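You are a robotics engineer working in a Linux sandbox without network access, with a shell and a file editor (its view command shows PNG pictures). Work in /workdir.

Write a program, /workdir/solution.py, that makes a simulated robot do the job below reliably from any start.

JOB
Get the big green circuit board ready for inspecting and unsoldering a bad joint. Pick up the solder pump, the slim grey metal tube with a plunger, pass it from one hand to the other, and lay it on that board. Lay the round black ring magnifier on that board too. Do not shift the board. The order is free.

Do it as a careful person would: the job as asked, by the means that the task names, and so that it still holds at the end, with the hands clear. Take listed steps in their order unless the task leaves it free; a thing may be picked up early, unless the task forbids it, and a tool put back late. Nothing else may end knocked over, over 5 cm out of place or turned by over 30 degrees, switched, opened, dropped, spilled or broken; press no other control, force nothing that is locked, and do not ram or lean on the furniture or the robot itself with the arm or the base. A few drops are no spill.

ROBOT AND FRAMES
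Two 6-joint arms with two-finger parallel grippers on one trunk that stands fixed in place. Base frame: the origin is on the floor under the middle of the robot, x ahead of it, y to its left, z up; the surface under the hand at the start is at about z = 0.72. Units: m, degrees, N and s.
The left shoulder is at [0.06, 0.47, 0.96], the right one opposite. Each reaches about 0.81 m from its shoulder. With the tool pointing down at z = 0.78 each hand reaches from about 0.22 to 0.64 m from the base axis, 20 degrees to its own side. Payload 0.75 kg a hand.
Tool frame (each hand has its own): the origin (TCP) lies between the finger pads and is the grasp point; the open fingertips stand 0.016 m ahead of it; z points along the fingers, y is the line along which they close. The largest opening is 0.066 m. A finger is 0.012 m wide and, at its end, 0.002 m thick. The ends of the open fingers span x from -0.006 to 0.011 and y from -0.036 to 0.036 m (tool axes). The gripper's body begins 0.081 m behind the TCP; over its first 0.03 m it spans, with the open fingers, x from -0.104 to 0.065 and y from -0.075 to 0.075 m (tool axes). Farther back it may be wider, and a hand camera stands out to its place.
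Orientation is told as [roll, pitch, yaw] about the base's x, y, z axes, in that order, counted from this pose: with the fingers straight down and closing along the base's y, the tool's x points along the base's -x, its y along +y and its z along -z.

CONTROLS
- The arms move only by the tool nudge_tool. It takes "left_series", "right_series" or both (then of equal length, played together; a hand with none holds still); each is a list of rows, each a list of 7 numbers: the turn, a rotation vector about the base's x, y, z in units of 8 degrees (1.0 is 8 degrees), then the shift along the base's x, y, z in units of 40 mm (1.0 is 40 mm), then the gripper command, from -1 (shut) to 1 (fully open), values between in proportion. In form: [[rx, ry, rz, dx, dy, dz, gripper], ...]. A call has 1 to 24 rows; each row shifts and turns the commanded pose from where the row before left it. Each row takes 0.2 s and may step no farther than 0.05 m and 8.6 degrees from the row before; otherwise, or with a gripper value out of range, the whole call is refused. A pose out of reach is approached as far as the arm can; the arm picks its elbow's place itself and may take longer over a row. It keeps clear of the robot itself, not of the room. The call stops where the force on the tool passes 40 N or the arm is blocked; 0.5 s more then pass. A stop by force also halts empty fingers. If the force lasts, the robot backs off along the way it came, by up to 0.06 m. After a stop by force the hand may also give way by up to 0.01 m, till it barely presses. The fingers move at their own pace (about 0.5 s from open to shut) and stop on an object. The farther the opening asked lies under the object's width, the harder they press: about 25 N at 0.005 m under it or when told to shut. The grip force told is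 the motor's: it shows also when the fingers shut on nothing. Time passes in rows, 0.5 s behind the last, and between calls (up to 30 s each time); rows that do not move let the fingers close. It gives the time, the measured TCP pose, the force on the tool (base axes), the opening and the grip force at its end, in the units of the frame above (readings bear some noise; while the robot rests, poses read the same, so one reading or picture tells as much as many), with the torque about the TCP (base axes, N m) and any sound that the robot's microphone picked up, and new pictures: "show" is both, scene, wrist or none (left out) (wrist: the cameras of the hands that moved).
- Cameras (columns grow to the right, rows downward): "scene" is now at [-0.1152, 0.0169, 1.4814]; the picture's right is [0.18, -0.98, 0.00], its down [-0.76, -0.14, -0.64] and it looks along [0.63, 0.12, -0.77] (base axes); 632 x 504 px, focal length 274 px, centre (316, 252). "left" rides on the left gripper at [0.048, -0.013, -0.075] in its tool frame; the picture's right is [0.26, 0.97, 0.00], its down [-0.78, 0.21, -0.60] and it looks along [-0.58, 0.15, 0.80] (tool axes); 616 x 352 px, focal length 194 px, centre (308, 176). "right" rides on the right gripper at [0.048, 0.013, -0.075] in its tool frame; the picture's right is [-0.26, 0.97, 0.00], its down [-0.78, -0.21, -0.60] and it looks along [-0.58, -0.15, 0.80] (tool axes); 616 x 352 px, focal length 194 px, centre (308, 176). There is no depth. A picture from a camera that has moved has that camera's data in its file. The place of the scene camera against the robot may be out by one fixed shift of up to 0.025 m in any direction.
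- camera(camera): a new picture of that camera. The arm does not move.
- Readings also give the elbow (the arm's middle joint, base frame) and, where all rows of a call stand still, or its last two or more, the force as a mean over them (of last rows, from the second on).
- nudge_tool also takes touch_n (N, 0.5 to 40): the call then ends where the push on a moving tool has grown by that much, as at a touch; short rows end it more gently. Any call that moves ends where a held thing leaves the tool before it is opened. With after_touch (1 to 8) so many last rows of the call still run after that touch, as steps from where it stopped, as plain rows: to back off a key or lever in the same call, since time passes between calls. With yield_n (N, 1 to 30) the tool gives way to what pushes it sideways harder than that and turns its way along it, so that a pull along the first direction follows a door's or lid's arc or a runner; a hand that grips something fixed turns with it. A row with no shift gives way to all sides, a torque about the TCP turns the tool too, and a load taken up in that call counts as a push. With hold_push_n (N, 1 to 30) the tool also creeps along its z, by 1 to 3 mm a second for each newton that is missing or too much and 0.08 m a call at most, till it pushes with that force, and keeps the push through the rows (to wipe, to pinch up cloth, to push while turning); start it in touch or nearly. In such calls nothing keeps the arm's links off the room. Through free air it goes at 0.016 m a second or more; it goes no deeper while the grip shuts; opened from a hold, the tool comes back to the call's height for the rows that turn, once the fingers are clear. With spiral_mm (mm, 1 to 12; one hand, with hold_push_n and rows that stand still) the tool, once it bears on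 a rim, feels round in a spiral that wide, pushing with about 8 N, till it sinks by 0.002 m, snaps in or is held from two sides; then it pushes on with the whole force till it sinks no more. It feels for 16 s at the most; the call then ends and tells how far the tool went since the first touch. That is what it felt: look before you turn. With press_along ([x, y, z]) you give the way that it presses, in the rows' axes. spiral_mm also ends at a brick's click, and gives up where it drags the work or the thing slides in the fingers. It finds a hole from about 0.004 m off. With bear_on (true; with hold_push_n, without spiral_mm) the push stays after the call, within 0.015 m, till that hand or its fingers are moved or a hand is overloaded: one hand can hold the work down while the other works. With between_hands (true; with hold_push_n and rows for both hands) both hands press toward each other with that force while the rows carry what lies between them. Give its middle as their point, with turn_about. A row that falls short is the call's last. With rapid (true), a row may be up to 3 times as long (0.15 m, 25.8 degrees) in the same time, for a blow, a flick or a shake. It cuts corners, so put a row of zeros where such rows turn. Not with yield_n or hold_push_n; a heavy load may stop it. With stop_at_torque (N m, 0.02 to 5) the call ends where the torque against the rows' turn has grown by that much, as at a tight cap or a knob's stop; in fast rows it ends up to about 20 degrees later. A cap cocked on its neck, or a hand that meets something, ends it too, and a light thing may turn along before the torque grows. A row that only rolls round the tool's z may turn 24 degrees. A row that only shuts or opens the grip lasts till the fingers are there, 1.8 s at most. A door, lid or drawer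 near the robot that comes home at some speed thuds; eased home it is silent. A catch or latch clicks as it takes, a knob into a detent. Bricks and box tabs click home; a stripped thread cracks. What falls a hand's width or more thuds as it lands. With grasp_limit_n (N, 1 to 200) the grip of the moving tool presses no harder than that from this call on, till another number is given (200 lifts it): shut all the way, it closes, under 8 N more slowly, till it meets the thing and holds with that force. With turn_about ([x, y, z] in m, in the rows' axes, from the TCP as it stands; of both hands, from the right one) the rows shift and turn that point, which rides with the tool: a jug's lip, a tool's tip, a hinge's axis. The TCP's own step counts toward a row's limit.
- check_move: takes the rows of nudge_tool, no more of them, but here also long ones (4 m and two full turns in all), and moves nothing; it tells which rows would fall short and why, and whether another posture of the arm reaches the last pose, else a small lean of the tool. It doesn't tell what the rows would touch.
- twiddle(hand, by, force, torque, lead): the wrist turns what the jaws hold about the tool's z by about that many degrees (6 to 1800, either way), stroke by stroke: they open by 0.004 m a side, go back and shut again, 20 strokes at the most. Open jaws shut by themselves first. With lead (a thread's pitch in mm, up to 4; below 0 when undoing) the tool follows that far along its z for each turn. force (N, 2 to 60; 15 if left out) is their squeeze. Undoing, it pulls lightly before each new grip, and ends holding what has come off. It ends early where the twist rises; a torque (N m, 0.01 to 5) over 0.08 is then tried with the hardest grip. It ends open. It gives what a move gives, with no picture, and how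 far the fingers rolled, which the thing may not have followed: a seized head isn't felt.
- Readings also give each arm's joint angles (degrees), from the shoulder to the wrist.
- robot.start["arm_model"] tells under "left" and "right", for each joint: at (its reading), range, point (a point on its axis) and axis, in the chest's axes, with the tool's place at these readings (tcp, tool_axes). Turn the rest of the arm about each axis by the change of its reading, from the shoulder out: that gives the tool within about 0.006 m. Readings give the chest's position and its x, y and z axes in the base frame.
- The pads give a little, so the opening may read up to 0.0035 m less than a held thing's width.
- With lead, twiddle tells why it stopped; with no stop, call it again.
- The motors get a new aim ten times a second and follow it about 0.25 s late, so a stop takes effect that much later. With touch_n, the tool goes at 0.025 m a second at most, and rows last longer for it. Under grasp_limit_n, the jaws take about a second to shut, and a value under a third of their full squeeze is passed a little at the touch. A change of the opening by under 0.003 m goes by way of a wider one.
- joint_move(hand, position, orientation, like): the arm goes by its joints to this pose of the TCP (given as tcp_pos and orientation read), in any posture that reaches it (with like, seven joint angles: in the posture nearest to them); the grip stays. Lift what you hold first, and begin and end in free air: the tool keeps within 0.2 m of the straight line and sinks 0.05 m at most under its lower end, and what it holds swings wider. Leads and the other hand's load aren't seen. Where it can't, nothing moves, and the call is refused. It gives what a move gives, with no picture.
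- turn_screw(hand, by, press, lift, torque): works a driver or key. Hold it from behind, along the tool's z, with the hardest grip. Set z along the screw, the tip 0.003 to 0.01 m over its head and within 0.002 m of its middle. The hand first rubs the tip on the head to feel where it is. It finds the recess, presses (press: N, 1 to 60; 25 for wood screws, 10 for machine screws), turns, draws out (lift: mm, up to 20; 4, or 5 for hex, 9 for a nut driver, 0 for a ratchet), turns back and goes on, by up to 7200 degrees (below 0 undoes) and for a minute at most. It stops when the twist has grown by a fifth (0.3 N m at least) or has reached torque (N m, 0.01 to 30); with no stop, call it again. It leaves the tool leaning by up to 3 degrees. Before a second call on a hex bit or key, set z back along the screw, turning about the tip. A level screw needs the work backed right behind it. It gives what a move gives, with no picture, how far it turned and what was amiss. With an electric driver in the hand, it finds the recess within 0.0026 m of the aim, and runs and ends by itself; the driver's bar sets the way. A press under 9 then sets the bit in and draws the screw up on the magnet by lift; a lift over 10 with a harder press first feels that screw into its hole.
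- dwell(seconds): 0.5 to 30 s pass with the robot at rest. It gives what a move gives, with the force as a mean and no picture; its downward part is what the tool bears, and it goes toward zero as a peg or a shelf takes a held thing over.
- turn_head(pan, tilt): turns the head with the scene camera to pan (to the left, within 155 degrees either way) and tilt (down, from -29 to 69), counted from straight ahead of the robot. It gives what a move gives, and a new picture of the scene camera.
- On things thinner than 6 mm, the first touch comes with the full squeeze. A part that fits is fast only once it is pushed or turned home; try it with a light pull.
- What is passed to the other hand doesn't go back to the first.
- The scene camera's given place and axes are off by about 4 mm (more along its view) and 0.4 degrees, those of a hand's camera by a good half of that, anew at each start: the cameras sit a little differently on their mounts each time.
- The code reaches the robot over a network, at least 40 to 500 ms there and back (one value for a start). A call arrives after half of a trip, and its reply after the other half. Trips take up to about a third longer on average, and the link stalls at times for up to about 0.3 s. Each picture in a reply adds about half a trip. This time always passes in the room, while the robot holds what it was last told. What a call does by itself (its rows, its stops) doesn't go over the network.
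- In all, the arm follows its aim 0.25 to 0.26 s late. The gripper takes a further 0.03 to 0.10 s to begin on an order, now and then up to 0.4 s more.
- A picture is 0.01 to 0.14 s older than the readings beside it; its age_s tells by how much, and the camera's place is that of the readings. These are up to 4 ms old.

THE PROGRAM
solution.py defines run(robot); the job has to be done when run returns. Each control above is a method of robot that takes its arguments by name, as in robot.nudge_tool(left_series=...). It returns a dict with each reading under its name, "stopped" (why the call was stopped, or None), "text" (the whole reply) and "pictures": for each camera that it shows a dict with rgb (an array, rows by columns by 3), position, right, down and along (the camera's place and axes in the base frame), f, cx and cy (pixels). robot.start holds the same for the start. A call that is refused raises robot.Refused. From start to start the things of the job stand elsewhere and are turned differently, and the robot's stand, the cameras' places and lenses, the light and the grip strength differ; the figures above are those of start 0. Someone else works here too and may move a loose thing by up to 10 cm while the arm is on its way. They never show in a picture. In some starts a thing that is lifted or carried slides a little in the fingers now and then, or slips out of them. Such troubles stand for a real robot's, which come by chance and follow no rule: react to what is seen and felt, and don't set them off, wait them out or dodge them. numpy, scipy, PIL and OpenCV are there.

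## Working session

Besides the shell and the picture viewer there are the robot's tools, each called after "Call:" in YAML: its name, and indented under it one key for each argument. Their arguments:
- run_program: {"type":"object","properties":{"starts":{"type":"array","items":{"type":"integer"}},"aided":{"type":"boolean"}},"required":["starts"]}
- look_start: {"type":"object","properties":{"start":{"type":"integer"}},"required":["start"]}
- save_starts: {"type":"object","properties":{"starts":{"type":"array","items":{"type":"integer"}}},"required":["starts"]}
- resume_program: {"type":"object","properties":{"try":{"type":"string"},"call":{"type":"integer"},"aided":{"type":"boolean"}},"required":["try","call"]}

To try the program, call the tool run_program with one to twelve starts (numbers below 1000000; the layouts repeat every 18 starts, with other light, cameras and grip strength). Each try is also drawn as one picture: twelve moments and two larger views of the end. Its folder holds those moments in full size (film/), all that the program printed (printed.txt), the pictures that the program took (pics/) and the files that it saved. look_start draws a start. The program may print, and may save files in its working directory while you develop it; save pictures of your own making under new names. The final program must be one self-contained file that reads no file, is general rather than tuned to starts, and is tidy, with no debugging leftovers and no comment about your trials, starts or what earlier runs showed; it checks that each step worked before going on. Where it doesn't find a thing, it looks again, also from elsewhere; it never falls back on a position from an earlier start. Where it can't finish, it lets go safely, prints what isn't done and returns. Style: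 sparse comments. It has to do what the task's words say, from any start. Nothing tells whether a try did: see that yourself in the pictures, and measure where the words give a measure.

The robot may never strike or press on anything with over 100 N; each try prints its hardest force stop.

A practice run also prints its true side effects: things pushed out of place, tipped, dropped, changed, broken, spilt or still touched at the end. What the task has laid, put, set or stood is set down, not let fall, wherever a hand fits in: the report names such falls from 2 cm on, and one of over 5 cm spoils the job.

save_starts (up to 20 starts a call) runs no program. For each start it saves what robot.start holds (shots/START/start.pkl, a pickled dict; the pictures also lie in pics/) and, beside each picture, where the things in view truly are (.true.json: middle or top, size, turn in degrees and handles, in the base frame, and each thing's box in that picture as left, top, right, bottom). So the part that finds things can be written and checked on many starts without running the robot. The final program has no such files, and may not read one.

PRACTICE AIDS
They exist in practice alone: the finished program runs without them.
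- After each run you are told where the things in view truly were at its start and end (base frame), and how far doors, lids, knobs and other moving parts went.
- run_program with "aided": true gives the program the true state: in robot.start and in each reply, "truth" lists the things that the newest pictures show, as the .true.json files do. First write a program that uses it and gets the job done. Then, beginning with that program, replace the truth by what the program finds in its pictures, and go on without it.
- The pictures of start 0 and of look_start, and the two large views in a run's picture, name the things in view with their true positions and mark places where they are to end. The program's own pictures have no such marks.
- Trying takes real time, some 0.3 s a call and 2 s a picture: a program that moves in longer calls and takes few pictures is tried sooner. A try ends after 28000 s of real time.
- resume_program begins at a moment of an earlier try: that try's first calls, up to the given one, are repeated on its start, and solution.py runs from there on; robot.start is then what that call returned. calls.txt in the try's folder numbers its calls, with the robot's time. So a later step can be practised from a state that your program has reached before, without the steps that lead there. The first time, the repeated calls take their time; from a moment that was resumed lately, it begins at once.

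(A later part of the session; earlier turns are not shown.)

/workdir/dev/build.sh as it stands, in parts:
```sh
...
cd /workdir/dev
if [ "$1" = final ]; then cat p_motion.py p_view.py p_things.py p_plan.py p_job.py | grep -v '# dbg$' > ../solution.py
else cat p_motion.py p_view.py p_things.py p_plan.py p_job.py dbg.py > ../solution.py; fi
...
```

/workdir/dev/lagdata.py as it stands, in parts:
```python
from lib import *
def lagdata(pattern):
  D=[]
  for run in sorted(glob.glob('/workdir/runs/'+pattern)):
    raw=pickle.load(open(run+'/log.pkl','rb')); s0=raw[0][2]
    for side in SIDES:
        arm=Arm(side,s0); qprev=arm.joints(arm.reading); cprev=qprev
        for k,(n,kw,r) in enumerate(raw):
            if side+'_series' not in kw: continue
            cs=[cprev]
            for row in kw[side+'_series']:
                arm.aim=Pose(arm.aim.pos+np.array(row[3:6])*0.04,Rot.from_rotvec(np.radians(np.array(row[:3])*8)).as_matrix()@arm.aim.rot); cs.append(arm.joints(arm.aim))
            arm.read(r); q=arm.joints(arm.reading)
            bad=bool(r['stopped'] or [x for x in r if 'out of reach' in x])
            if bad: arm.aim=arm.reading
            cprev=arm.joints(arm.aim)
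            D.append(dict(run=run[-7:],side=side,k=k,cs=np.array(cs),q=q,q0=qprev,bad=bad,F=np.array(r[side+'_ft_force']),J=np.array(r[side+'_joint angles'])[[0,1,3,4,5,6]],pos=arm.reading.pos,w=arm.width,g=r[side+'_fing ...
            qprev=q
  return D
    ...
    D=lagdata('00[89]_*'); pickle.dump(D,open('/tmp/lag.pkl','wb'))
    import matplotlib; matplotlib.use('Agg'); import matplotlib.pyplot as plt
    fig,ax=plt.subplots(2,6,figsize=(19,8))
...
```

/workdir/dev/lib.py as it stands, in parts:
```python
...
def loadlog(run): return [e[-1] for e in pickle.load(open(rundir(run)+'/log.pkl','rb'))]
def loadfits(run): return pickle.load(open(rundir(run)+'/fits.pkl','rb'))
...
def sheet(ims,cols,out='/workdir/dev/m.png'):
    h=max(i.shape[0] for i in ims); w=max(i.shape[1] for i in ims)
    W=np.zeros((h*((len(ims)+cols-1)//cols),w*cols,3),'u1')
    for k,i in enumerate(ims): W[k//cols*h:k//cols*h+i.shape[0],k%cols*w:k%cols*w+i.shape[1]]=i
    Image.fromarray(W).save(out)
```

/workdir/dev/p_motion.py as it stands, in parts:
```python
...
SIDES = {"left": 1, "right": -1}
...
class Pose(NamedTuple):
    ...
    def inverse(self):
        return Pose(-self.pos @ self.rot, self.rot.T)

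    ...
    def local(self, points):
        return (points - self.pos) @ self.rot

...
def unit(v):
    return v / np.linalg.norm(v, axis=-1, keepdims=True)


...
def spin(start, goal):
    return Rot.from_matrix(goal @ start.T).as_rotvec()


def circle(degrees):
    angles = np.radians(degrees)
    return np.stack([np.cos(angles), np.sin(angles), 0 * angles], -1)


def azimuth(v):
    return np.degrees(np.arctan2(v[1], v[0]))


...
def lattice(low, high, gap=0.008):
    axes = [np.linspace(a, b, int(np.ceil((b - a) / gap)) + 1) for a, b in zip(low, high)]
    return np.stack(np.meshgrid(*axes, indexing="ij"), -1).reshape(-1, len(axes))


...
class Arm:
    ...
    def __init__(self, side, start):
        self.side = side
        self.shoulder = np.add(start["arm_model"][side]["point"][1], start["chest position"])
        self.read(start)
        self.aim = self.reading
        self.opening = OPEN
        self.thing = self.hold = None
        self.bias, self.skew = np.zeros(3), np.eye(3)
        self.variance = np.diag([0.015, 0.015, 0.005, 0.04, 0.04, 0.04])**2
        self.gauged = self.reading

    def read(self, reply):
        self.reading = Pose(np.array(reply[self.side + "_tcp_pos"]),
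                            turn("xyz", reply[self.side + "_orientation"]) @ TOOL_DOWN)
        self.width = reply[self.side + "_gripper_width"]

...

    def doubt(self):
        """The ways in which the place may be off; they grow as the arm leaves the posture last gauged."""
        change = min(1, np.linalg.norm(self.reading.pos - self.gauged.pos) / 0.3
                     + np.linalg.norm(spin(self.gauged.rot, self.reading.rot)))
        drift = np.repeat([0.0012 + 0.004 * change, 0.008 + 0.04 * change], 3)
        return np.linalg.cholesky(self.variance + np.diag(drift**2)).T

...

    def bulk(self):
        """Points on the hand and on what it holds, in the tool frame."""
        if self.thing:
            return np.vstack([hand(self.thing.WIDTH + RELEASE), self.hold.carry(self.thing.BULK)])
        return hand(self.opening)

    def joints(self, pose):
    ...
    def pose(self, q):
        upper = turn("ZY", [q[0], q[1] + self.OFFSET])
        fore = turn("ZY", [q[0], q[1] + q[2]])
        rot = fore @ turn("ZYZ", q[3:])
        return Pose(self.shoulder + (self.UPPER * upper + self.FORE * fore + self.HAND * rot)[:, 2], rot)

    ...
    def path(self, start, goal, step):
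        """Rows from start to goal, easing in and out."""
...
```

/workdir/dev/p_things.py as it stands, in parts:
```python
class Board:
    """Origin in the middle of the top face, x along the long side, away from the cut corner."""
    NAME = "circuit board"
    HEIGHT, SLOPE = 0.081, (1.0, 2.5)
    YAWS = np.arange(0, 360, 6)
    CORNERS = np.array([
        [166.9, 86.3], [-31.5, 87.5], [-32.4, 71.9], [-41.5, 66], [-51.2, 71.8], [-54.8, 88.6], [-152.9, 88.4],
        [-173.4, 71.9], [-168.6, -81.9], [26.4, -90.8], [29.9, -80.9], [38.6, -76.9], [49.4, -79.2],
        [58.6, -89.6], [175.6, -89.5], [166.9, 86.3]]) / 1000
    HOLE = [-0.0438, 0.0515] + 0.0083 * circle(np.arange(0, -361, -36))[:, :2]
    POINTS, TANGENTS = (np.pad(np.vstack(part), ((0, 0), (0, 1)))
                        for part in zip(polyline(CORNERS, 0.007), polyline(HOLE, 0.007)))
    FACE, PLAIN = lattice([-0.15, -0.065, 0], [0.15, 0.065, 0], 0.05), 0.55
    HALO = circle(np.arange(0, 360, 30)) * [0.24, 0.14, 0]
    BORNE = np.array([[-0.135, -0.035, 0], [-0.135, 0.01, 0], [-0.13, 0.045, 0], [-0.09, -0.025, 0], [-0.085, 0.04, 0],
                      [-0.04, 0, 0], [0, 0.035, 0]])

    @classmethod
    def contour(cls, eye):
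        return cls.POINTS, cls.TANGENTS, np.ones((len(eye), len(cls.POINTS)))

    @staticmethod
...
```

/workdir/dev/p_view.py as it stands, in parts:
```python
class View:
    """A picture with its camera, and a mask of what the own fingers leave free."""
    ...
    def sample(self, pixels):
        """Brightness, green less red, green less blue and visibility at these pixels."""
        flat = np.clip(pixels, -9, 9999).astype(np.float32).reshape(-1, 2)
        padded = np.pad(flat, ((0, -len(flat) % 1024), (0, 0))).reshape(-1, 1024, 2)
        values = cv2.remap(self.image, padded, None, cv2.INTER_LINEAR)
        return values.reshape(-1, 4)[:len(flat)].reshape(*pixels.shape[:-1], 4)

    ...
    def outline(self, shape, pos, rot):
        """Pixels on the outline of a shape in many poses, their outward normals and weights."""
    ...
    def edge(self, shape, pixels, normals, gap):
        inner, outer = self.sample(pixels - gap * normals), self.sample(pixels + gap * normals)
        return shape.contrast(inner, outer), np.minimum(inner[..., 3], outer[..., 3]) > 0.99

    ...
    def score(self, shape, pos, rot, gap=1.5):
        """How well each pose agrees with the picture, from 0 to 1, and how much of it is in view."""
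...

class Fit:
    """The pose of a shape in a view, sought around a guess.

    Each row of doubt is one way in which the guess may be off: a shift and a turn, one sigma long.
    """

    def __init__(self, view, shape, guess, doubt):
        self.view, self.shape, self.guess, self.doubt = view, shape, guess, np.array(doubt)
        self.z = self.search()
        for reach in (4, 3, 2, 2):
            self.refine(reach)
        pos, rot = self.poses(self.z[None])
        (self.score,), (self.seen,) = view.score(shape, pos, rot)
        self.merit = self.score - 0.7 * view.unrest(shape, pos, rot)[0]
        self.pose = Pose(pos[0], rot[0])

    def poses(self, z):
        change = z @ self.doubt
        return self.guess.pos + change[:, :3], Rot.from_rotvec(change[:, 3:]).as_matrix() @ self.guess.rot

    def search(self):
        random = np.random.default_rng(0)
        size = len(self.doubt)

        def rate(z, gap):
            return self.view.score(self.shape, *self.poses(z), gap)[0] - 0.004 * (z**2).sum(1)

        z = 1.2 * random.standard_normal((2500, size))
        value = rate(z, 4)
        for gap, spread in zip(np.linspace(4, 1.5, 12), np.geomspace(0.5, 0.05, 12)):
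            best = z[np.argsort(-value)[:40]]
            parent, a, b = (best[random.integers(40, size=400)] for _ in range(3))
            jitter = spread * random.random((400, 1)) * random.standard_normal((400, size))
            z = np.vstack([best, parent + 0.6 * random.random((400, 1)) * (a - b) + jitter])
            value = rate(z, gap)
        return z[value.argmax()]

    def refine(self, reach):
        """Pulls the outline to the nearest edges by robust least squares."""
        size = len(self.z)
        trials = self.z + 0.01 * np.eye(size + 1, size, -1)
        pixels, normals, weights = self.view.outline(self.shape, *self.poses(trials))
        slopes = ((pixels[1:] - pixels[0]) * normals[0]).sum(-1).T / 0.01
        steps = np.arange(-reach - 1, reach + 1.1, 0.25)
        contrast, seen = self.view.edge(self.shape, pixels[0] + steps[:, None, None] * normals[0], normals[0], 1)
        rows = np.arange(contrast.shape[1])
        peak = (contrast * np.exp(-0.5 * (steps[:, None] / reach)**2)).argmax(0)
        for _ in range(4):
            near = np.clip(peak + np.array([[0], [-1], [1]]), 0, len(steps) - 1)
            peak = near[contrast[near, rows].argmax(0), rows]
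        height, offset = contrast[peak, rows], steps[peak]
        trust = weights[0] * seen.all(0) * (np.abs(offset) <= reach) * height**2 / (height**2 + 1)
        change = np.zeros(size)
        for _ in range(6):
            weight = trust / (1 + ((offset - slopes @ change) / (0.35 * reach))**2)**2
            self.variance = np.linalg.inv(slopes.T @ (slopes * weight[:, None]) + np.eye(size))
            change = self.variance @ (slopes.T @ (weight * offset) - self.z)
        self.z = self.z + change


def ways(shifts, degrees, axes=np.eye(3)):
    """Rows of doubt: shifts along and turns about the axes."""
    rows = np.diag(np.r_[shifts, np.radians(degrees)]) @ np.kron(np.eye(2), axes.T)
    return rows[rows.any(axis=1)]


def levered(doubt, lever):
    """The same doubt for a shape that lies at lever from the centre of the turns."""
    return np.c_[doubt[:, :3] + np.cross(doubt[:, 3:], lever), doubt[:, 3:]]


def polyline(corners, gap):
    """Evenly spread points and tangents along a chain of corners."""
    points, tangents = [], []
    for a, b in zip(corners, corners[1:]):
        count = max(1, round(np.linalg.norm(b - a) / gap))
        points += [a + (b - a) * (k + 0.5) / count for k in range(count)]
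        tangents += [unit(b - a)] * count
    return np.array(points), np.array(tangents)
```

View /workdir/dev/m.png

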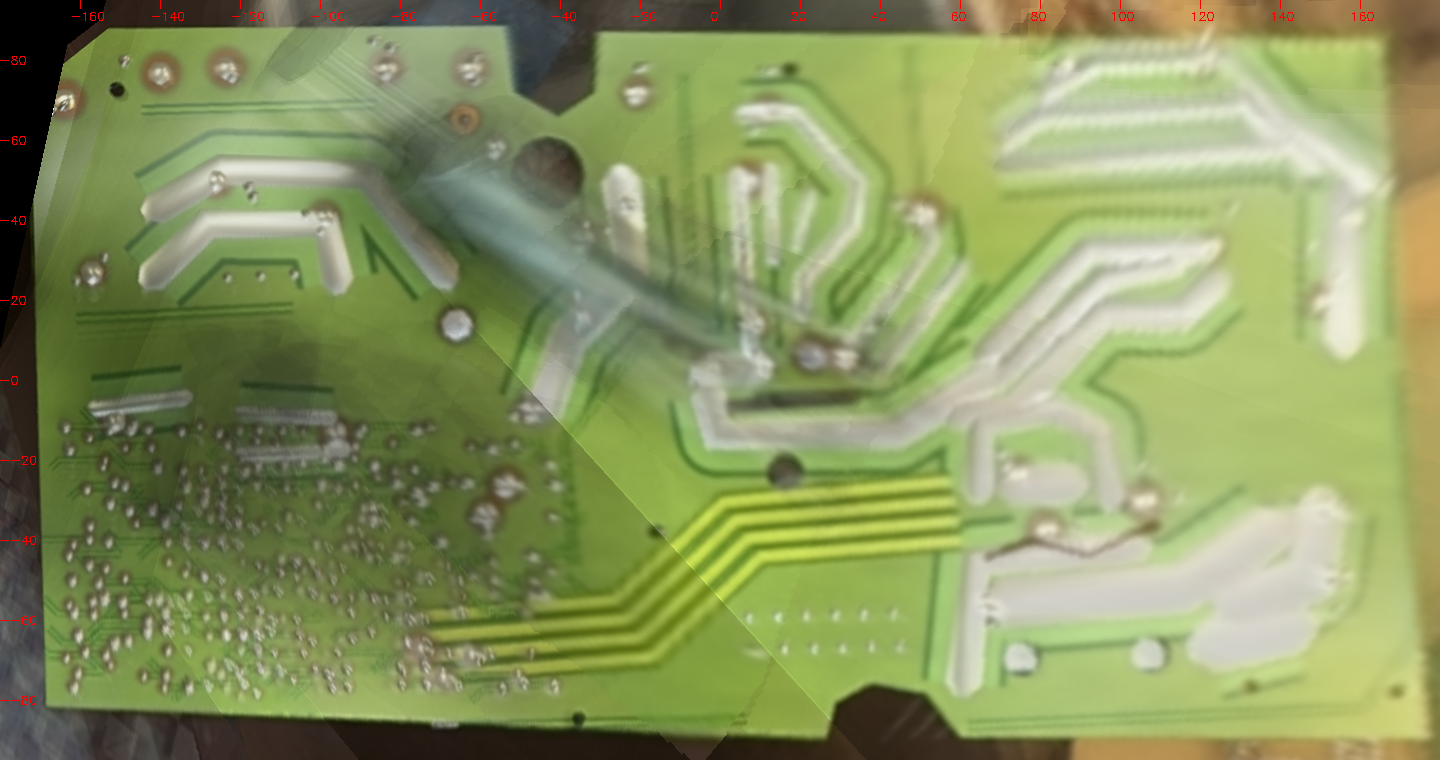

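```bash
cd /workdir/dev; cat >> lib.py <<'E'
PAL=[(220,0,0),(0,150,0),(0,0,230),(200,130,0),(160,0,180),(0,160,170),(90,90,90),(255,100,160),(120,180,0),(0,0,0),(130,70,20),(80,140,255)]
def scatter(groups,xl,yl,title='',size=(300,300),grid=(1,1)):
    w,h=size; o=np.full((h,w,3),255,'u1'); X=lambda x:int((x-xl[0])/(xl[1]-xl[0])*w); Y=lambda y:int(h-(y-yl[0])/(yl[1]-yl[0])*h)
    for x in np.arange(np.ceil(xl[0]/grid[0])*grid[0],xl[1],grid[0]): cv2.line(o,(X(x),0),(X(x),h),(120,)*3 if abs(x)<1e-9 else (220,)*3); cv2.putText(o,'%g'%round(x,3),(X(x)+1,h-3),0,0.3,(0,0,0),1)
    for y in np.arange(np.ceil(yl[0]/grid[1])*grid[1],yl[1],grid[1]): cv2.line(o,(0,Y(y)),(w,Y(y)),(120,)*3 if abs(y)<1e-9 else (220,)*3); cv2.putText(o,'%g'%round(y,3),(2,Y(y)-1),0,0.3,(0,0,0),1)
    for i,(xs,ys) in enumerate(groups):
        for x,y in zip(xs,ys): cv2.circle(o,(X(np.clip(x,*xl)),Y(np.clip(y,*yl))),2,PAL[i%12],-1)
    cv2.putText(o,title,(30,14),0,0.45,(0,0,0),1); cv2.rectangle(o,(0,0),(w-1,h-1),(0,0,0)); return o
E
python - <<'E'
s=open('lagdata.py').read(); s=s[:s.index('    import matplotlib')]+'''    runs=sorted({d['run'] for d in D}); ims=[]
    for side in SIDES:
      for j in range(6):
        G=[[d for d in D if d['run']==run and d['side']==side and not d['bad']] for run in runs]
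        ims.append(scatter([([np.arcsinh(d['q'][j]-d['q0'][j]) for d in E],[d['cs'][-1][j]-d['q'][j] for d in E]) for E in G],(-5,5),(-2.7,2.7),f'{side} j{j}',(300,380)))
    sheet(ims,6)
'''
open('lagdata.py','w').write(s)
E
python lagdata.py
```

```text
(no output)
```

View /workdir/dev/m.png

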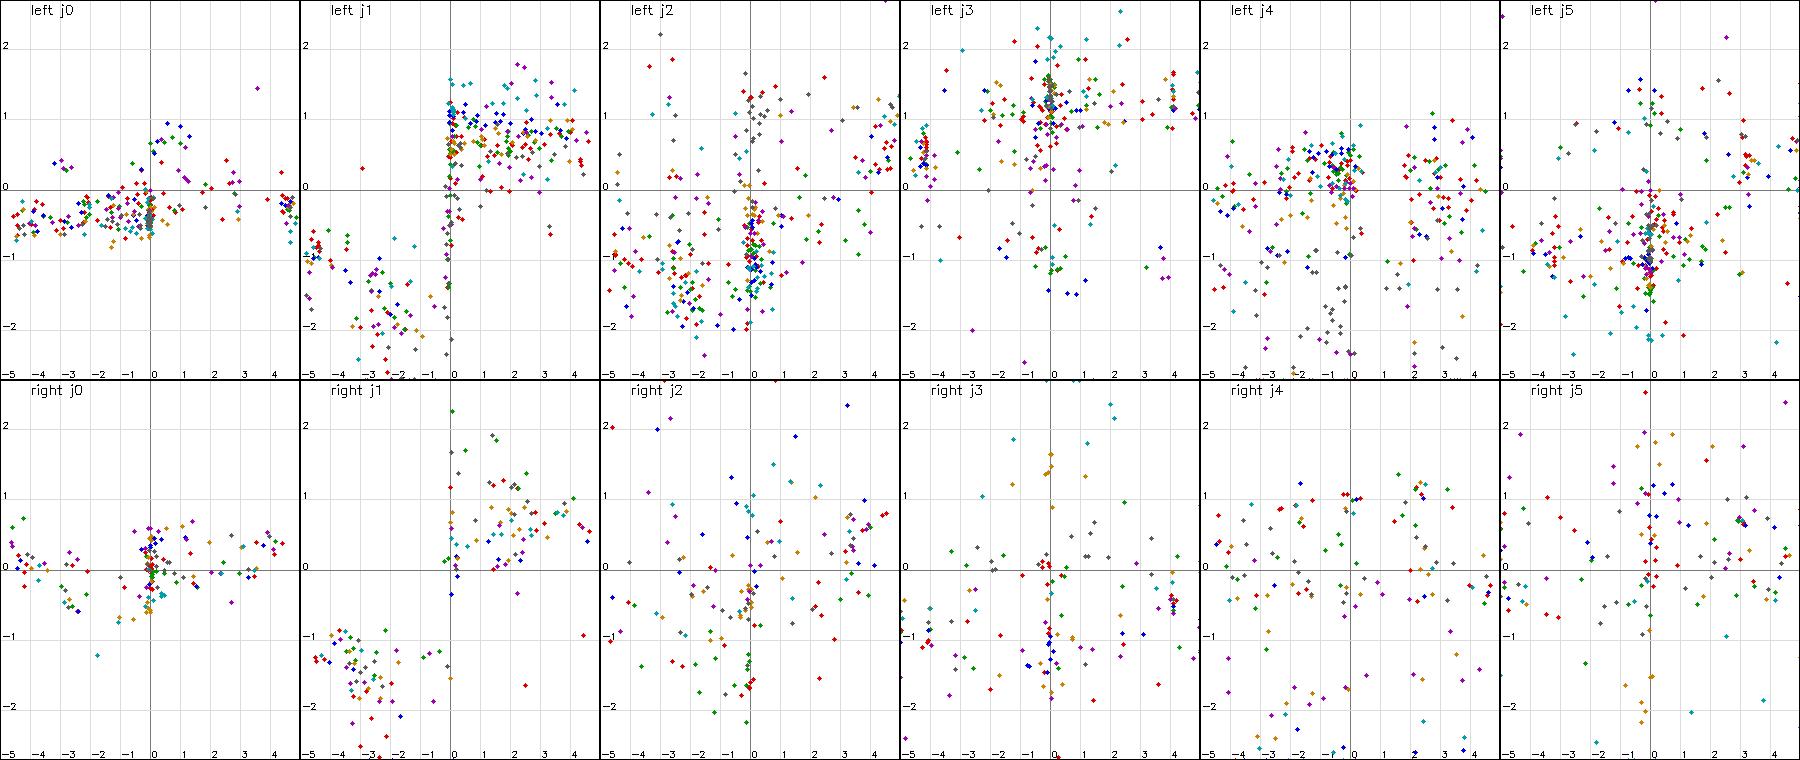

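```bash
cd /workdir/dev; python - <<'E'
s=open('lagdata.py').read()
s=s.replace("pos=arm.reading.pos,","pos=arm.reading.pos,tau=jac(arm,q).T@np.r_[r[side+'_ft_force'],r[side+'_moment']],Jac=jac(arm,q),aimJ=jac(arm,cprev),t=r['clock'],")
s=s.replace("def lagdata","""def jac(arm,q):
    p=arm.pose(q); return np.array([np.r_[arm.pose(q+d).pos-p.pos,spin(p.rot,arm.pose(q+d).rot)] for d in 0.01*np.eye(6)]).T/np.radians(0.01)
def lagdata""")
s=s[:s.index("        ims.append")]+"""        L=[2,6,4,1,1,1][j]
        ims.append(scatter([([np.arcsinh(d['q'][j]-d['q0'][j]) for d in E],[d['tau'][j] for d in E]) for E in G],(-5,5),(-L,L),f'{side} j{j}',(300,380),(1,L/4)))
    sheet(ims,6)
"""
open('lagdata.py','w').write(s)
E
python lagdata.py
```

```text
(no output)
```

View /workdir/dev/m.png

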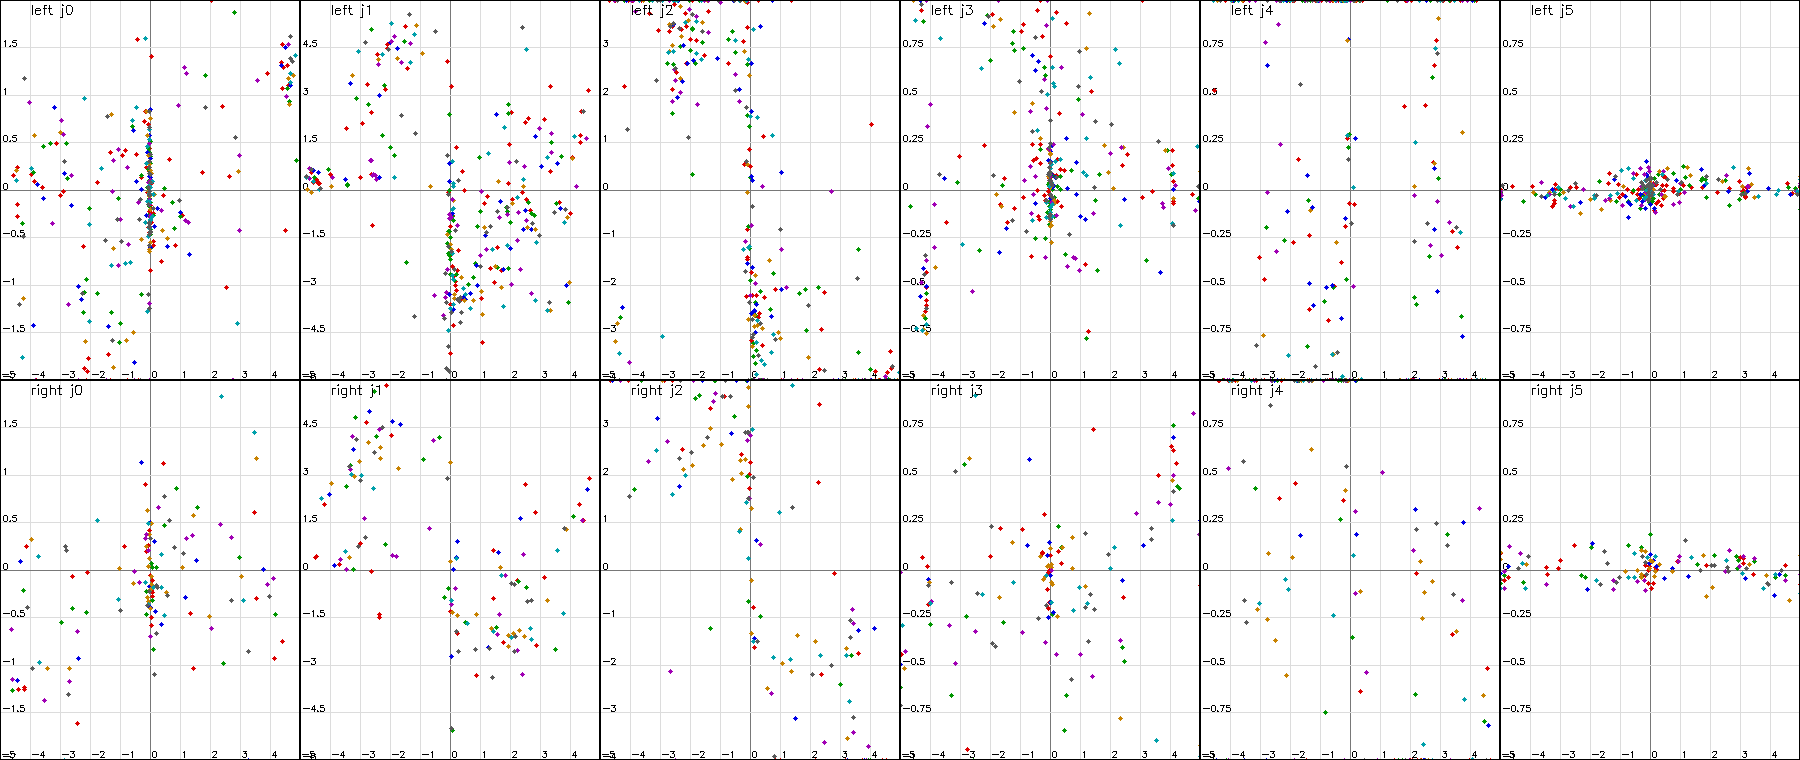

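```bash
cd /workdir/dev; cat > lagfit.py <<'E'
from lib import *
from scipy.optimize import least_squares
D=pickle.load(open('/tmp/lag.pkl','rb'))
keys=sorted({(d['run'],d['side']) for d in D})
def grav(q):
    a=np.radians(q[1]+11.22); b=np.radians(q[1]+q[2]); return np.sin(a),np.sin(b)
def sim(E,off,b,sag):
    res=[]; x=E[0]['q0'].copy()
    for d in E:
        dq=np.degrees(np.linalg.solve(d['aimJ'],off))
        for c in d['cs'][1:]:
            g=grav(c); e=c+dq+np.array([0,sag[0]*g[0]+sag[1]*g[1],sag[2]*g[1],0,0,0])
            x=np.clip(x,e-b,e+b)
        res.append(d['q']-x); x=d['q'].copy()
    return np.array(res)
for key in keys:
    E=[d for d in D if (d['run'],d['side'])==key]
    n=next((i for i,d in enumerate(E) if d['bad']),len(E)); E=E[:n]
    if len(E)<14: continue
    f=lambda p:np.r_[sim(E,p[:6]*[.001,.001,.001,.01745,.01745,.01745],np.abs(p[6:12]),p[12:]).ravel(),0.02*p[12:],0.05*(p[6:12]-[.3,1.1,.8,.3,.3,.3])]
    r=least_squares(f,np.r_[np.zeros(6),.3,1.1,.8,.3,.3,.3,0,0,0],loss='soft_l1',f_scale=0.1,diff_step=None,max_nfev=25)
    R=r.fun[:-9].reshape(-1,6)
    print(key[0],key[1][0],len(E),'off',np.round(r.x[:6],1),'b',np.round(np.abs(r.x[6:12]),2),'sag',np.round(r.x[12:],2),'rms',np.round(R.std(0),2))
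E
time python lagfit.py
```

```text
start36 l 67 off [-0.2 -1.4 -0.7 -0.8  0.7  0.1] b [0.12 1.35 0.95 0.16 0.03 0.54] sag [ 1.9  -1.2   0.36] rms [0.18 0.34 0.71 0.6  1.01 0.71]
start36 r 26 off [-1.8  2.1  5.   0.7 -0.1  0. ] b [0.22 1.35 0.58 0.46 0.12 0.44] sag [1.36 0.31 0.12] rms [0.17 0.68 1.28 0.61 1.49 0.66]
start37 l 49 off [ 0.7 -0.1 -0.3 -0.7  0.5  0.2] b [0.1  1.15 0.38 0.47 0.08 0.64] sag [ 1.46 -0.85  1.07] rms [0.34 0.2  0.31 0.69 0.46 0.67]
start37 r 18 off [-1.3 -1.7  7.   0.1 -0.7 -0.6] b [0.17 1.31 0.55 0.25 0.48 0.31] sag [1.22 0.94 0.05] rms [0.19 0.29 0.18 0.45 0.28 0.44]
start38 l 32 off [-4.1  2.   1.5 -0.1  0.2 -0.1] b [0.5  1.27 0.51 0.92 0.22 0.92] sag [ 1.1   0.42 -0.32] rms [0.24 0.15 0.23 0.86 0.53 0.73]
start38 r 14 off [-0.1  0.6  1.6  0.7  1.4 -1.2] b [0.11 1.56 0.51 0.26 0.64 1.29] sag [ 2.35 -1.07 -0.08] rms [0.08 0.29 0.59 0.18 0.67 1.06]
start39 l 32 off [-0.4  1.5  3.1 -0.6  0.9  0.3] b [0.15 1.29 0.56 0.26 0.38 0.71] sag [ 2.07 -0.61  0.2 ] rms [0.11 0.18 0.36 0.48 0.76 0.53]
start39 r 23 off [-6.9 -0.9 -0.5 -0.2  1.2 -0.3] b [0.5  1.23 0.51 1.28 0.52 1.53] sag [ 0.65  0.58 -1.05] rms [0.19 0.29 0.31 0.78 0.69 1.  ]
start40 l 24 off [-1.1  2.7 -3.2 -0.2  1.3  0.2] b [0.04 1.53 0.64 0.06 0.1  0.36] sag [ 1.89 -1.14  0.2 ] rms [0.09 0.21 0.35 0.21 0.64 0.25]
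start40 r 19 off [-0.8  0.2  5.5  0.8  0.6 -0.6] b [0.19 1.14 0.17 0.15 0.96 0.68] sag [ 1.79  0.15 -0.18] rms [0.14 0.37 0.45 0.35 0.77 0.56]
start41 l 37 off [ 0.2  0.6  1.3 -0.9  1.   0.2] b [0.08 1.38 0.91 0.16 0.08 0.75] sag [ 1.82 -1.19  0.43] rms [0.12 0.29 0.71 0.77 1.12 0.78]
start41 r 15 off [-0.9 -1.5  1.1 -0.6  1.2 -1.1] b [0.34 1.17 0.31 0.96 0.62 0.21] sag [ 1.37 -0.28 -0.29] rms [0.3  0.25 0.36 0.81 0.79 0.82]
start42 l 44 off [ 1.3  0.9  3.1 -0.2  1.2  0.3] b [0.1  1.34 0.55 0.18 0.3  0.25] sag [ 1.59 -0.53  0.57] rms [0.09 0.28 0.46 0.4  0.37 0.47]
real	0m7.284s
user	0m7.421s
sys	0m0.040s
```

```bash
cd /workdir/dev; python - <<'E'
from lib import *
np.set_printoptions(precision=2,suppress=True,linewidth=200,formatter={'float':lambda x:'%6.2f'%x})
D=pickle.load(open('/tmp/lag.pkl','rb'))
for d in [d for d in D if d['run']=='start37' and d['side']=='left'][1:44]:
    print('%2d n%2d'%(d['k'],len(d['cs'])-1),'dcmd',d['cs'][-1]-d['cs'][0],'dq',d['q']-d['q0'],'lag',d['cs'][-1]-d['q'])
E
```

```text
17 n16 dcmd [-35.48  19.04  -2.34 -33.20 -40.27  -2.98] dq [-35.47  17.52  -0.78 -33.65 -41.11  -2.56] lag [ -0.29   0.87  -1.31   0.81   0.03  -0.26]
18 n 9 dcmd [ -4.38   8.00  -5.04  -3.24  -4.57   2.20] dq [ -4.51   8.19  -4.97  -3.57  -4.78   2.74] lag [ -0.16   0.68  -1.38   1.14   0.24  -0.81]
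19 n 7 dcmd [ -2.83   7.71  -8.27   1.83  -1.87  -5.23] dq [ -2.82   7.56  -7.91   1.11  -2.20  -4.53] lag [ -0.16   0.82  -1.74   1.86   0.57  -1.51]
20 n 3 dcmd [ -1.27   3.38  -3.18  -0.46  -0.53   1.80] dq [ -1.19   3.66  -3.51  -0.17  -0.25   1.37] lag [ -0.24   0.55  -1.41   1.57   0.29  -1.08]
21 n 2 dcmd [ -0.28   1.31  -0.70  -1.47   0.21   3.28] dq [ -0.29   1.22  -0.61  -1.01   0.01   3.05] lag [ -0.23   0.64  -1.51   1.11   0.49  -0.85]
22 n 2 dcmd [  0.00   0.00   0.00   0.00   0.00   0.00] dq [ -0.02   0.07  -0.08  -0.15   0.00  -0.03] lag [ -0.22   0.57  -1.43   1.26   0.49  -0.82]
23 n 2 dcmd [  0.00   0.00   0.00   0.00   0.00   0.00] dq [  0.00  -0.01   0.01   0.34  -0.04  -0.28] lag [ -0.22   0.58  -1.44   0.91   0.53  -0.54]
24 n 7 dcmd [  3.42  -9.48   5.66   2.34   3.43  -0.73] dq [  3.11  -7.61   4.81   2.37   3.68  -0.80] lag [  0.08  -1.30  -0.59   0.88   0.28  -0.47]
28 n 3 dcmd [  8.20  -4.55   3.14   1.86  12.02   7.16] dq [  8.33  -4.67   3.24   1.55  11.95   6.93] lag [ -0.05  -1.17  -0.70   1.20   0.35  -0.25]
29 n 7 dcmd [ -4.48   5.02  -3.82  -1.75  -4.50   1.02] dq [ -4.14   3.17  -2.97  -1.63  -4.13   1.47] lag [ -0.39   0.68  -1.55   1.08  -0.02  -0.71]
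30 n 9 dcmd [ -4.19   6.90  -3.43  -3.62  -3.59   2.42] dq [ -4.38   6.81  -3.28  -3.94  -3.91   2.73] lag [ -0.20   0.78  -1.70   1.40   0.31  -1.01]
31 n 3 dcmd [ -1.77   3.27  -2.34  -1.72  -2.09   0.94] dq [ -1.66   3.29  -2.32  -1.52  -1.73   0.88] lag [ -0.31   0.76  -1.71   1.20  -0.06  -0.95]
32 n 2 dcmd [ -1.22   0.99  -0.19  -2.12  -2.58   0.90] dq [ -1.15   1.07  -0.49  -1.47  -2.31   0.30] lag [ -0.39   0.68  -1.41   0.55  -0.33  -0.36]
33 n 2 dcmd [  0.00   0.00   0.00   0.00   0.00   0.00] dq [ -0.02   0.12  -0.03  -0.33  -0.13   0.31] lag [ -0.37   0.56  -1.38   0.87  -0.20  -0.67]
38 n14 dcmd [ -7.95   9.81 -33.09  71.95  31.94 -22.47] dq [ -7.86   9.79 -33.07  71.62  31.40 -22.37] lag [ -0.46   0.59  -1.39   1.20   0.35  -0.77]
39 n 3 dcmd [ -1.37  -4.30  12.80   2.56 -14.34  -2.00] dq [ -1.27  -1.98  12.12   2.18 -14.22  -1.37] lag [ -0.56  -1.73  -0.71   1.58   0.22  -1.40]
40 n 2 dcmd [ -0.00   0.31   0.24   0.02  -0.55  -0.03] dq [ -0.08  -0.04   0.34   0.14  -0.60  -0.18] lag [ -0.48  -1.38  -0.81   1.46   0.26  -1.26]
41 n 2 dcmd [  0.00   0.31   0.23   0.02  -0.55  -0.03] dq [ -0.01  -0.08   0.41  -0.03  -0.63   0.09] lag [ -0.47  -0.99  -0.98   1.50   0.35  -1.38]
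42 n 2 dcmd [  0.00   0.30   0.21   0.02  -0.51  -0.03] dq [ -0.02   0.02   0.07   0.00  -0.39  -0.04] lag [ -0.45  -0.71  -0.84   1.52   0.23  -1.38]
43 n 2 dcmd [  0.00   0.30   0.19   0.02  -0.49  -0.03] dq [  0.02  -0.04   0.12  -0.02  -0.48   0.01] lag [ -0.47  -0.37  -0.77   1.56   0.22  -1.43]
44 n 2 dcmd [  0.00   0.30   0.18   0.02  -0.48  -0.03] dq [  0.01   0.00   0.19  -0.00  -0.40   0.00] lag [ -0.47  -0.07  -0.79   1.58   0.14  -1.46]
45 n 2 dcmd [  0.00   0.25   0.14   0.02  -0.39  -0.03] dq [  0.00  -0.02   0.23  -0.04  -0.51   0.11] lag [ -0.47   0.19  -0.88   1.63   0.27  -1.59]
46 n 2 dcmd [  0.00   0.18   0.09   0.01  -0.27  -0.02] dq [ -0.04   0.00   0.12   0.14  -0.32  -0.13] lag [ -0.43   0.37  -0.90   1.51   0.32  -1.47]
47 n 2 dcmd [  0.00   0.16   0.08   0.01  -0.23  -0.02] dq [ -0.01   0.01   0.02   0.00  -0.13  -0.01] lag [ -0.42   0.52  -0.84   1.52   0.21  -1.48]
48 n 7 dcmd [  0.00  -5.42  -3.80  -0.26   7.21   0.45] dq [  0.01  -3.09  -3.32  -0.07   7.01   0.11] lag [ -0.43  -1.82  -1.32   1.33   0.41  -1.14]
50 n 2 dcmd [  1.04   5.83  -6.19  -2.61   6.85   1.90] dq [  0.90   3.42  -6.38  -2.33   7.24   1.75] lag [ -0.29   0.59  -1.12   1.06   0.02  -0.99]
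51 n 3 dcmd [ -0.17   3.63  -3.21   0.82   0.78  -0.65] dq [  0.01   3.39  -2.64   0.76   0.32  -0.59] lag [ -0.48   0.83  -1.68   1.11   0.48  -1.05]
52 n 4 dcmd [  0.00   1.01   1.01   0.02  -2.02  -0.04] dq [ -0.06   0.85   0.72   0.10  -1.97  -0.10] lag [ -0.42   1.00  -1.39   1.03   0.43  -0.99]
53 n 3 dcmd [  0.00   0.56   0.44   0.01  -0.99  -0.02] dq [ -0.01   0.66   0.18  -0.00  -0.95  -0.01] lag [ -0.41   0.89  -1.14   1.04   0.38  -1.00]
54 n 2 dcmd [  0.00   0.25   0.17   0.00  -0.43  -0.01] dq [ -0.01   0.22   0.36   0.00  -0.58  -0.01] lag [ -0.39   0.92  -1.33   1.04   0.53  -0.99]
55 n 2 dcmd [  0.00   0.00   0.00   0.00   0.00   0.00] dq [  0.00  -0.02   0.19  -0.00  -0.27   0.00] lag [ -0.39   0.94  -1.52   1.05   0.81  -1.00]
56 n 8 dcmd [  0.00  -5.13  -5.85  -0.07   8.98   0.17] dq [ -0.01  -2.20  -6.40   0.04   9.50  -0.01] lag [ -0.39  -1.99  -0.97   0.94   0.29  -0.81]
57 n21 dcmd [ 52.78 -45.19  51.67 -31.84  10.73  12.15] dq [ 52.69 -46.22  50.28 -31.26  11.49  11.10] lag [ -0.29  -0.96   0.43   0.36  -0.47   0.24]
59 n11 dcmd [-24.26  21.98  -4.94  29.71 -23.34 -11.32] dq [-23.95  20.26  -3.74  28.90 -23.57 -10.26] lag [ -0.60   0.76  -0.78   1.17  -0.24  -0.82]
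60 n24 dcmd [ -7.18  14.30 -13.99  10.15  13.63 -141.19] dq [ -8.06  14.63 -14.11  12.42  13.77 -142.49] lag [  0.28   0.43  -0.66  -1.10  -0.38   0.48]
61 n 5 dcmd [ -0.50   1.03  -1.03   0.70   0.96  -9.76] dq [ -0.60   1.13  -1.27   0.54   1.59  -9.89] lag [  0.38   0.33  -0.42  -0.94  -1.02   0.60]
62 n 8 dcmd [  1.49   3.57   3.69  -0.24  -8.41   0.34] dq [  1.20   3.41   3.06   0.01  -8.11   0.02] lag [  0.66   0.48   0.21  -1.19  -1.32   0.92]
63 n 4 dcmd [  0.90   2.42   2.16   0.30  -4.12  -0.02] dq [  0.81   2.36   2.47   0.24  -4.41  -0.33] lag [  0.75   0.54  -0.10  -1.13  -1.03   1.24]
64 n 3 dcmd [  0.42   1.33   0.48   0.39  -1.79   0.09] dq [  0.51   0.97   0.85   0.37  -1.87   0.10] lag [  0.67   0.90  -0.48  -1.11  -0.94   1.23]
65 n 2 dcmd [  0.00   0.00   0.00   0.00   0.00   0.00] dq [  0.00   0.14  -0.00   0.03  -0.03   0.15] lag [  0.67   0.76  -0.48  -1.15  -0.92   1.08]
66 n 4 dcmd [  0.00  -6.88  -0.13  -0.45   4.93   0.97] dq [  0.11  -4.43  -0.07  -0.51   4.57   1.20] lag [  0.55  -1.69  -0.53  -1.09  -0.56   0.85]
68 n 7 dcmd [ -0.55 -11.38  -6.32   0.13  20.17   2.82] dq [ -0.29 -11.25  -6.49  -0.14  20.22   3.25] lag [  0.29  -1.82  -0.37  -0.82  -0.61   0.42]
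69 n24 dcmd [-14.54 -13.91  22.92  -9.63 -34.84 125.18] dq [-13.86 -14.98  23.04 -10.97 -35.35 125.92] lag [ -0.39  -0.75  -0.49   0.53  -0.10  -0.32]
```

```bash
cd /workdir/dev; mkdir -p v1; cp p_*.py dbg.py v1/
python - <<'E'
s=open('p_view.py').read()
a=s.index('class Fit:'); b=s.index('def ways(')
s=s[:a]+'''class Fit:
    """The pose of a shape in a view, sought around a guess.

    Each row of doubt is one way in which a pose may be off: a shift and a turn, one sigma long.
    """
    EDGE_BIAS = 0.6

    def __init__(self, view, shape, guess, doubt):
        self.view, self.shape, self.guess = view, shape, guess
        _, sizes, axes = np.linalg.svd(doubt, full_matrices=False)
        self.prior = (sizes[:, None] * axes)[sizes > 1e-6]
        z = self.search()
        for reach in (4, 3, 2, 2):
            z, variance = self.refine(z, reach)
        pos, rot = self.poses(z[None])
        self.pose = Pose(pos[0], rot[0])
        self.doubt = np.linalg.cholesky(variance).T @ self.prior
        self.surprise = np.linalg.norm(z)
        (self.score,), (self.seen,) = view.score(shape, pos, rot)

    def poses(self, z):
        change = z @ self.prior
        return self.guess.pos + change[:, :3], Rot.from_rotvec(change[:, 3:]).as_matrix() @ self.guess.rot

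    def search(self):
        """Differential evolution, from blurred to sharp edges."""
        random = np.random.default_rng(0)
        size = len(self.prior)

        def rate(z, gap):
            return self.view.score(self.shape, *self.poses(z), gap)[0] - 0.006 * (z**2).sum(1)

        z = random.standard_normal((2500, size)) * random.uniform(0.5, 1.5, (2500, 1))
        value = rate(z, 5)
        for gap, spread in zip(np.geomspace(5, 1.5, 14), np.geomspace(0.5, 0.05, 14)):
            best = z[np.argsort(-value)[:40]]
            parent, a, b = (best[random.integers(40, size=400)] for _ in range(3))
            jitter = spread * random.random((400, 1)) * random.standard_normal((400, size))
            z = np.vstack([best, parent + 0.6 * random.random((400, 1)) * (a - b) + jitter])
            value = rate(z, gap)
        return z[value.argmax()]

    def refine(self, z, reach):
        """Pulls the outline to the nearest edges by robust least squares; all may lie a little outside or inside."""
        size = len(z)
        pixels, normals, weights = self.view.outline(self.shape, *self.poses(z + 0.01 * np.eye(size + 1, size, -1)))
        slopes = ((pixels[1:] - pixels[0]) * normals[0]).sum(-1).T / 0.01
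        slopes = np.c_[slopes, np.full(len(slopes), self.EDGE_BIAS)]
        steps = np.arange(-reach - 1, reach + 1.1, 0.25)
        contrast, seen = self.view.edge(self.shape, pixels[0] + steps[:, None, None] * normals[0], normals[0], 1)
        rows = np.arange(contrast.shape[1])
        peak = (contrast * np.exp(-0.5 * (steps[:, None] / reach)**2)).argmax(0)
        for _ in range(4):
            near = np.clip(peak + np.array([[0], [-1], [1]]), 0, len(steps) - 1)
            peak = near[contrast[near, rows].argmax(0), rows]
        height, offset = contrast[peak, rows], steps[peak]
        trust = weights[0] * seen.all(0) * (np.abs(offset) <= reach) * height**2 / (height**2 + 1)
        change = np.zeros(size + 1)
        for _ in range(6):
            weight = trust / (1 + ((offset - slopes @ change) / (0.35 * reach))**2)**2
            variance = np.linalg.inv(slopes.T @ (slopes * weight[:, None]) + np.eye(size + 1))
            change = variance @ (slopes.T @ (weight * offset) - np.r_[z, 0])
        return z + change[:size], variance[:size, :size]


'''+s[b:]
a=s.index('def polyline(')
s=s[:a]+'''def strokes(chains, gap=0.007):
    """Evenly spread points and tangents along chains of corners (mm) that keep the shape on their left."""
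    points, tangents = [], []
    for chain in chains:
        corners = np.pad(chain, ((0, 0), (0, 1))) / 1000
        for a, b in zip(corners, corners[1:]):
            count = max(1, round(np.linalg.norm(b - a) / gap))
            points += [a + (b - a) * (k + 0.5) / count for k in range(count)]
            tangents += [unit(b - a)] * count
    return np.array(points), np.array(tangents)


def patch(radius, *middle):
    """The corners, clockwise, of a round patch or of a track with round ends along these middle points."""
    middle = np.array(middle, float)
    steps = np.diff(middle, axis=0) if len(middle) > 1 else np.array([[1.0, 0]])
    headings = np.unwrap([azimuth(step) for step in steps], period=360)
    corners = []
    for points, angles in ((middle, headings), (middle[::-1], headings[::-1] + 180)):
        corners += [point + radius * circle((a + b) / 2 + 90)[:2] / np.cos(np.radians(a - b) / 2)
                    for point, a, b in zip(points[:-1], np.r_[angles[0], angles], angles)]
        corners += list(points[-1] + radius * circle(angles[-1] + np.array([90, 30, -30]))[:, :2])
    return np.array(corners + corners[:1])
'''
s=s.replace("corners += list(points[-1] + radius * circle(angles[-1] + np.array([90, 30, -30]))[:, :2])","corners += list(points[-1] + radius * circle(angles[-1] + np.array([90, 45, 0, -45]))[:, :2])")
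open('p_view.py','w').write(s)

s=open('p_things.py').read()
a=s.index('    CORNERS = '); b=s.index('    FACE, PLAIN = lattice([-0.15')
s=s[:a]+'''    RIM = strokes([[(166.9, 86.3), (-31.5, 87.5), (-32.4, 71.9), (-41.5, 66), (-51.2, 71.8), (-54.8, 88.6),
                    (-152.9, 88.4), (-173.4, 71.9), (-168.6, -81.9), (26.4, -90.8), (29.9, -80.9), (38.6, -76.9),
                    (49.4, -79.2), (58.6, -89.6), (175.6, -89.5), (166.9, 86.3)]])
    # The hole, the broad solder tracks and the big joints.
    MARKS = strokes([
        patch(8.3, (-43.8, 51.5)),
        patch(3.4, (-141.5, 43), (-126, 52), (-89, 51.5), (-69, 26.5)),
        patch(3.3, (-142.5, 26), (-127, 39), (-99, 39), (-95, 25.5)),
        patch(4, (-25, 49.5), (-23, 31)), patch(4.5, (-31, 17), (-39, 8), (-44, -6)),
        patch(3.8, (-3, 1), (-1, -13), (45, -13), (58, -7)), patch(3.5, (62, -46), (61, -75)),
        *(patch(4, joint) for joint in ((-140, 76.5), (-123, 77), (-83.5, 78), (-62, 78), (-157.5, 26.5), (-66, 14),
                                        (-64, 65.5), (-21, 72), (-53, -26), (-59, -34), (16, -23)))])
    POINTS, TANGENTS = map(np.vstack, zip(RIM, MARKS))
    FINENESS = np.repeat([1, 2], [len(RIM[0]), len(MARKS[0])])
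'''+s[b:]
s=s.replace('''        return cls.POINTS, cls.TANGENTS, np.ones((len(eye), len(cls.POINTS)))
''','''        """What lies far off or is seen at a flat angle counts for less."""
        sharpness = 0.3 * eye[:, 2:] / ((eye[:, None] - cls.POINTS)**2).sum(-1)
        return cls.POINTS, cls.TANGENTS, np.clip(sharpness, 0.01, 1)**cls.FINENESS
''')
open('p_things.py','w').write(s)

s=open('p_motion.py').read()
s=s.replace("self.variance = np.diag([0.015, 0.015, 0.005, 0.04, 0.04, 0.04])**2","self.spread = np.diag([0.015, 0.015, 0.005, 0.04, 0.04, 0.04])")
a=s.index('    def doubt(self):'); b=s.index('    def bulk(self):')
s=s[:a]+'''    def doubt(self, point):
        """The ways in which the hand may misplace a point; they grow as it leaves the posture last gauged."""
        change = min(1, np.linalg.norm(self.reading.pos - self.gauged.pos) / 0.3
                     + np.linalg.norm(spin(self.gauged.rot, self.reading.rot)))
        drift = np.repeat([0.0012 + 0.004 * change, 0.008 + 0.035 * change], 3)
        return levered(np.vstack([self.spread, np.diag(drift)]), point - self.place.pos)

    def gauge(self, seen, true, doubt):
        """Corrects the readings by a landmark that was seen in one pose and lies in another."""
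        place = true @ seen.inverse() @ self.place
        self.bias, self.skew = place.pos - self.reading.pos, place.rot @ self.reading.rot.T
        self.spread, self.gauged = levered(doubt, place.pos - true.pos), self.reading

'''+s[b:]
open('p_motion.py','w').write(s)
E
cat > bt.py <<'E'
# board gauge replay
from lib import *
rows=[]
for run in sorted(glob.glob('/workdir/runs/'+(sys.argv[1] if len(sys.argv)>1 else '00[89]_*'))):
    name=os.path.basename(run); log=loadlog(name); _,board=loadfits(name); board=Pose(*board)
    arms={s:Arm(s,log[0]) for s in SIDES}
    for k,r in enumerate(log):
        if 'left_tcp_pos' in r:
            for a in arms.values(): a.read(r)
        for side,pic in (r.get('pictures') or {}).items():
            if side=='scene' or k==0: continue
            arm=arms[side]; view=View(pic,arm); eye=board.local(view.camera.pos)
            px,n,w=view.outline(Board,board.pos[None],board.rot[None]); vis=(w*(view.sample(px)[...,3]>0.99)).sum()
            rec=dict(run=name,k=k,side=side,eye=eye,vis=vis,score=None)
            if vis>5:
                t0=time.time(); fit=Fit(view,Board,board,arm.doubt(board.pos)); b0,s0=arm.bias,arm.skew
                good=fit.score>0.33 and vis>12
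                px,n,w=view.outline(Board,fit.pose.pos[None],fit.pose.rot[None])
                if good: arm.gauge(fit.pose,board,fit.doubt)
                rec.update(score=fit.score,sur=fit.surprise,good=good,px=px[0],t=time.time()-t0,jump=(np.linalg.norm(arm.bias-b0)*1000,np.degrees(np.linalg.norm(spin(s0,arm.skew)))))
            rec.update(place=tuple(arm.place),spread=arm.spread,bias=arm.bias,skew=arm.skew,gauged=tuple(arm.gauged)); rows.append(rec)
pickle.dump(rows,open('/tmp/bt.pkl','wb'))
R=[r for r in rows if r['score'] is not None]; runs=sorted({r['run'] for r in R})
G=[[r for r in R if r['run']==x] for x in runs]
sheet([scatter([([r['vis'] for r in g],[r['score'] for r in g]) for g in G],(0,220),(0,1),'score v vis',(600,500),(20,.1)),scatter([([r['score'] for r in g],[r['sur'] for r in g]) for g in G],(0,1),(0,8),'surprise v score',(600,500),(.1,1))],2)
print(np.mean([r['t'] for r in R]),len(R),len(Board.POINTS))
E
time python bt.py
```

```text
0.5305223324719597 221 383
real	1m58.806s
user	1m57.253s
sys	0m7.088s
```

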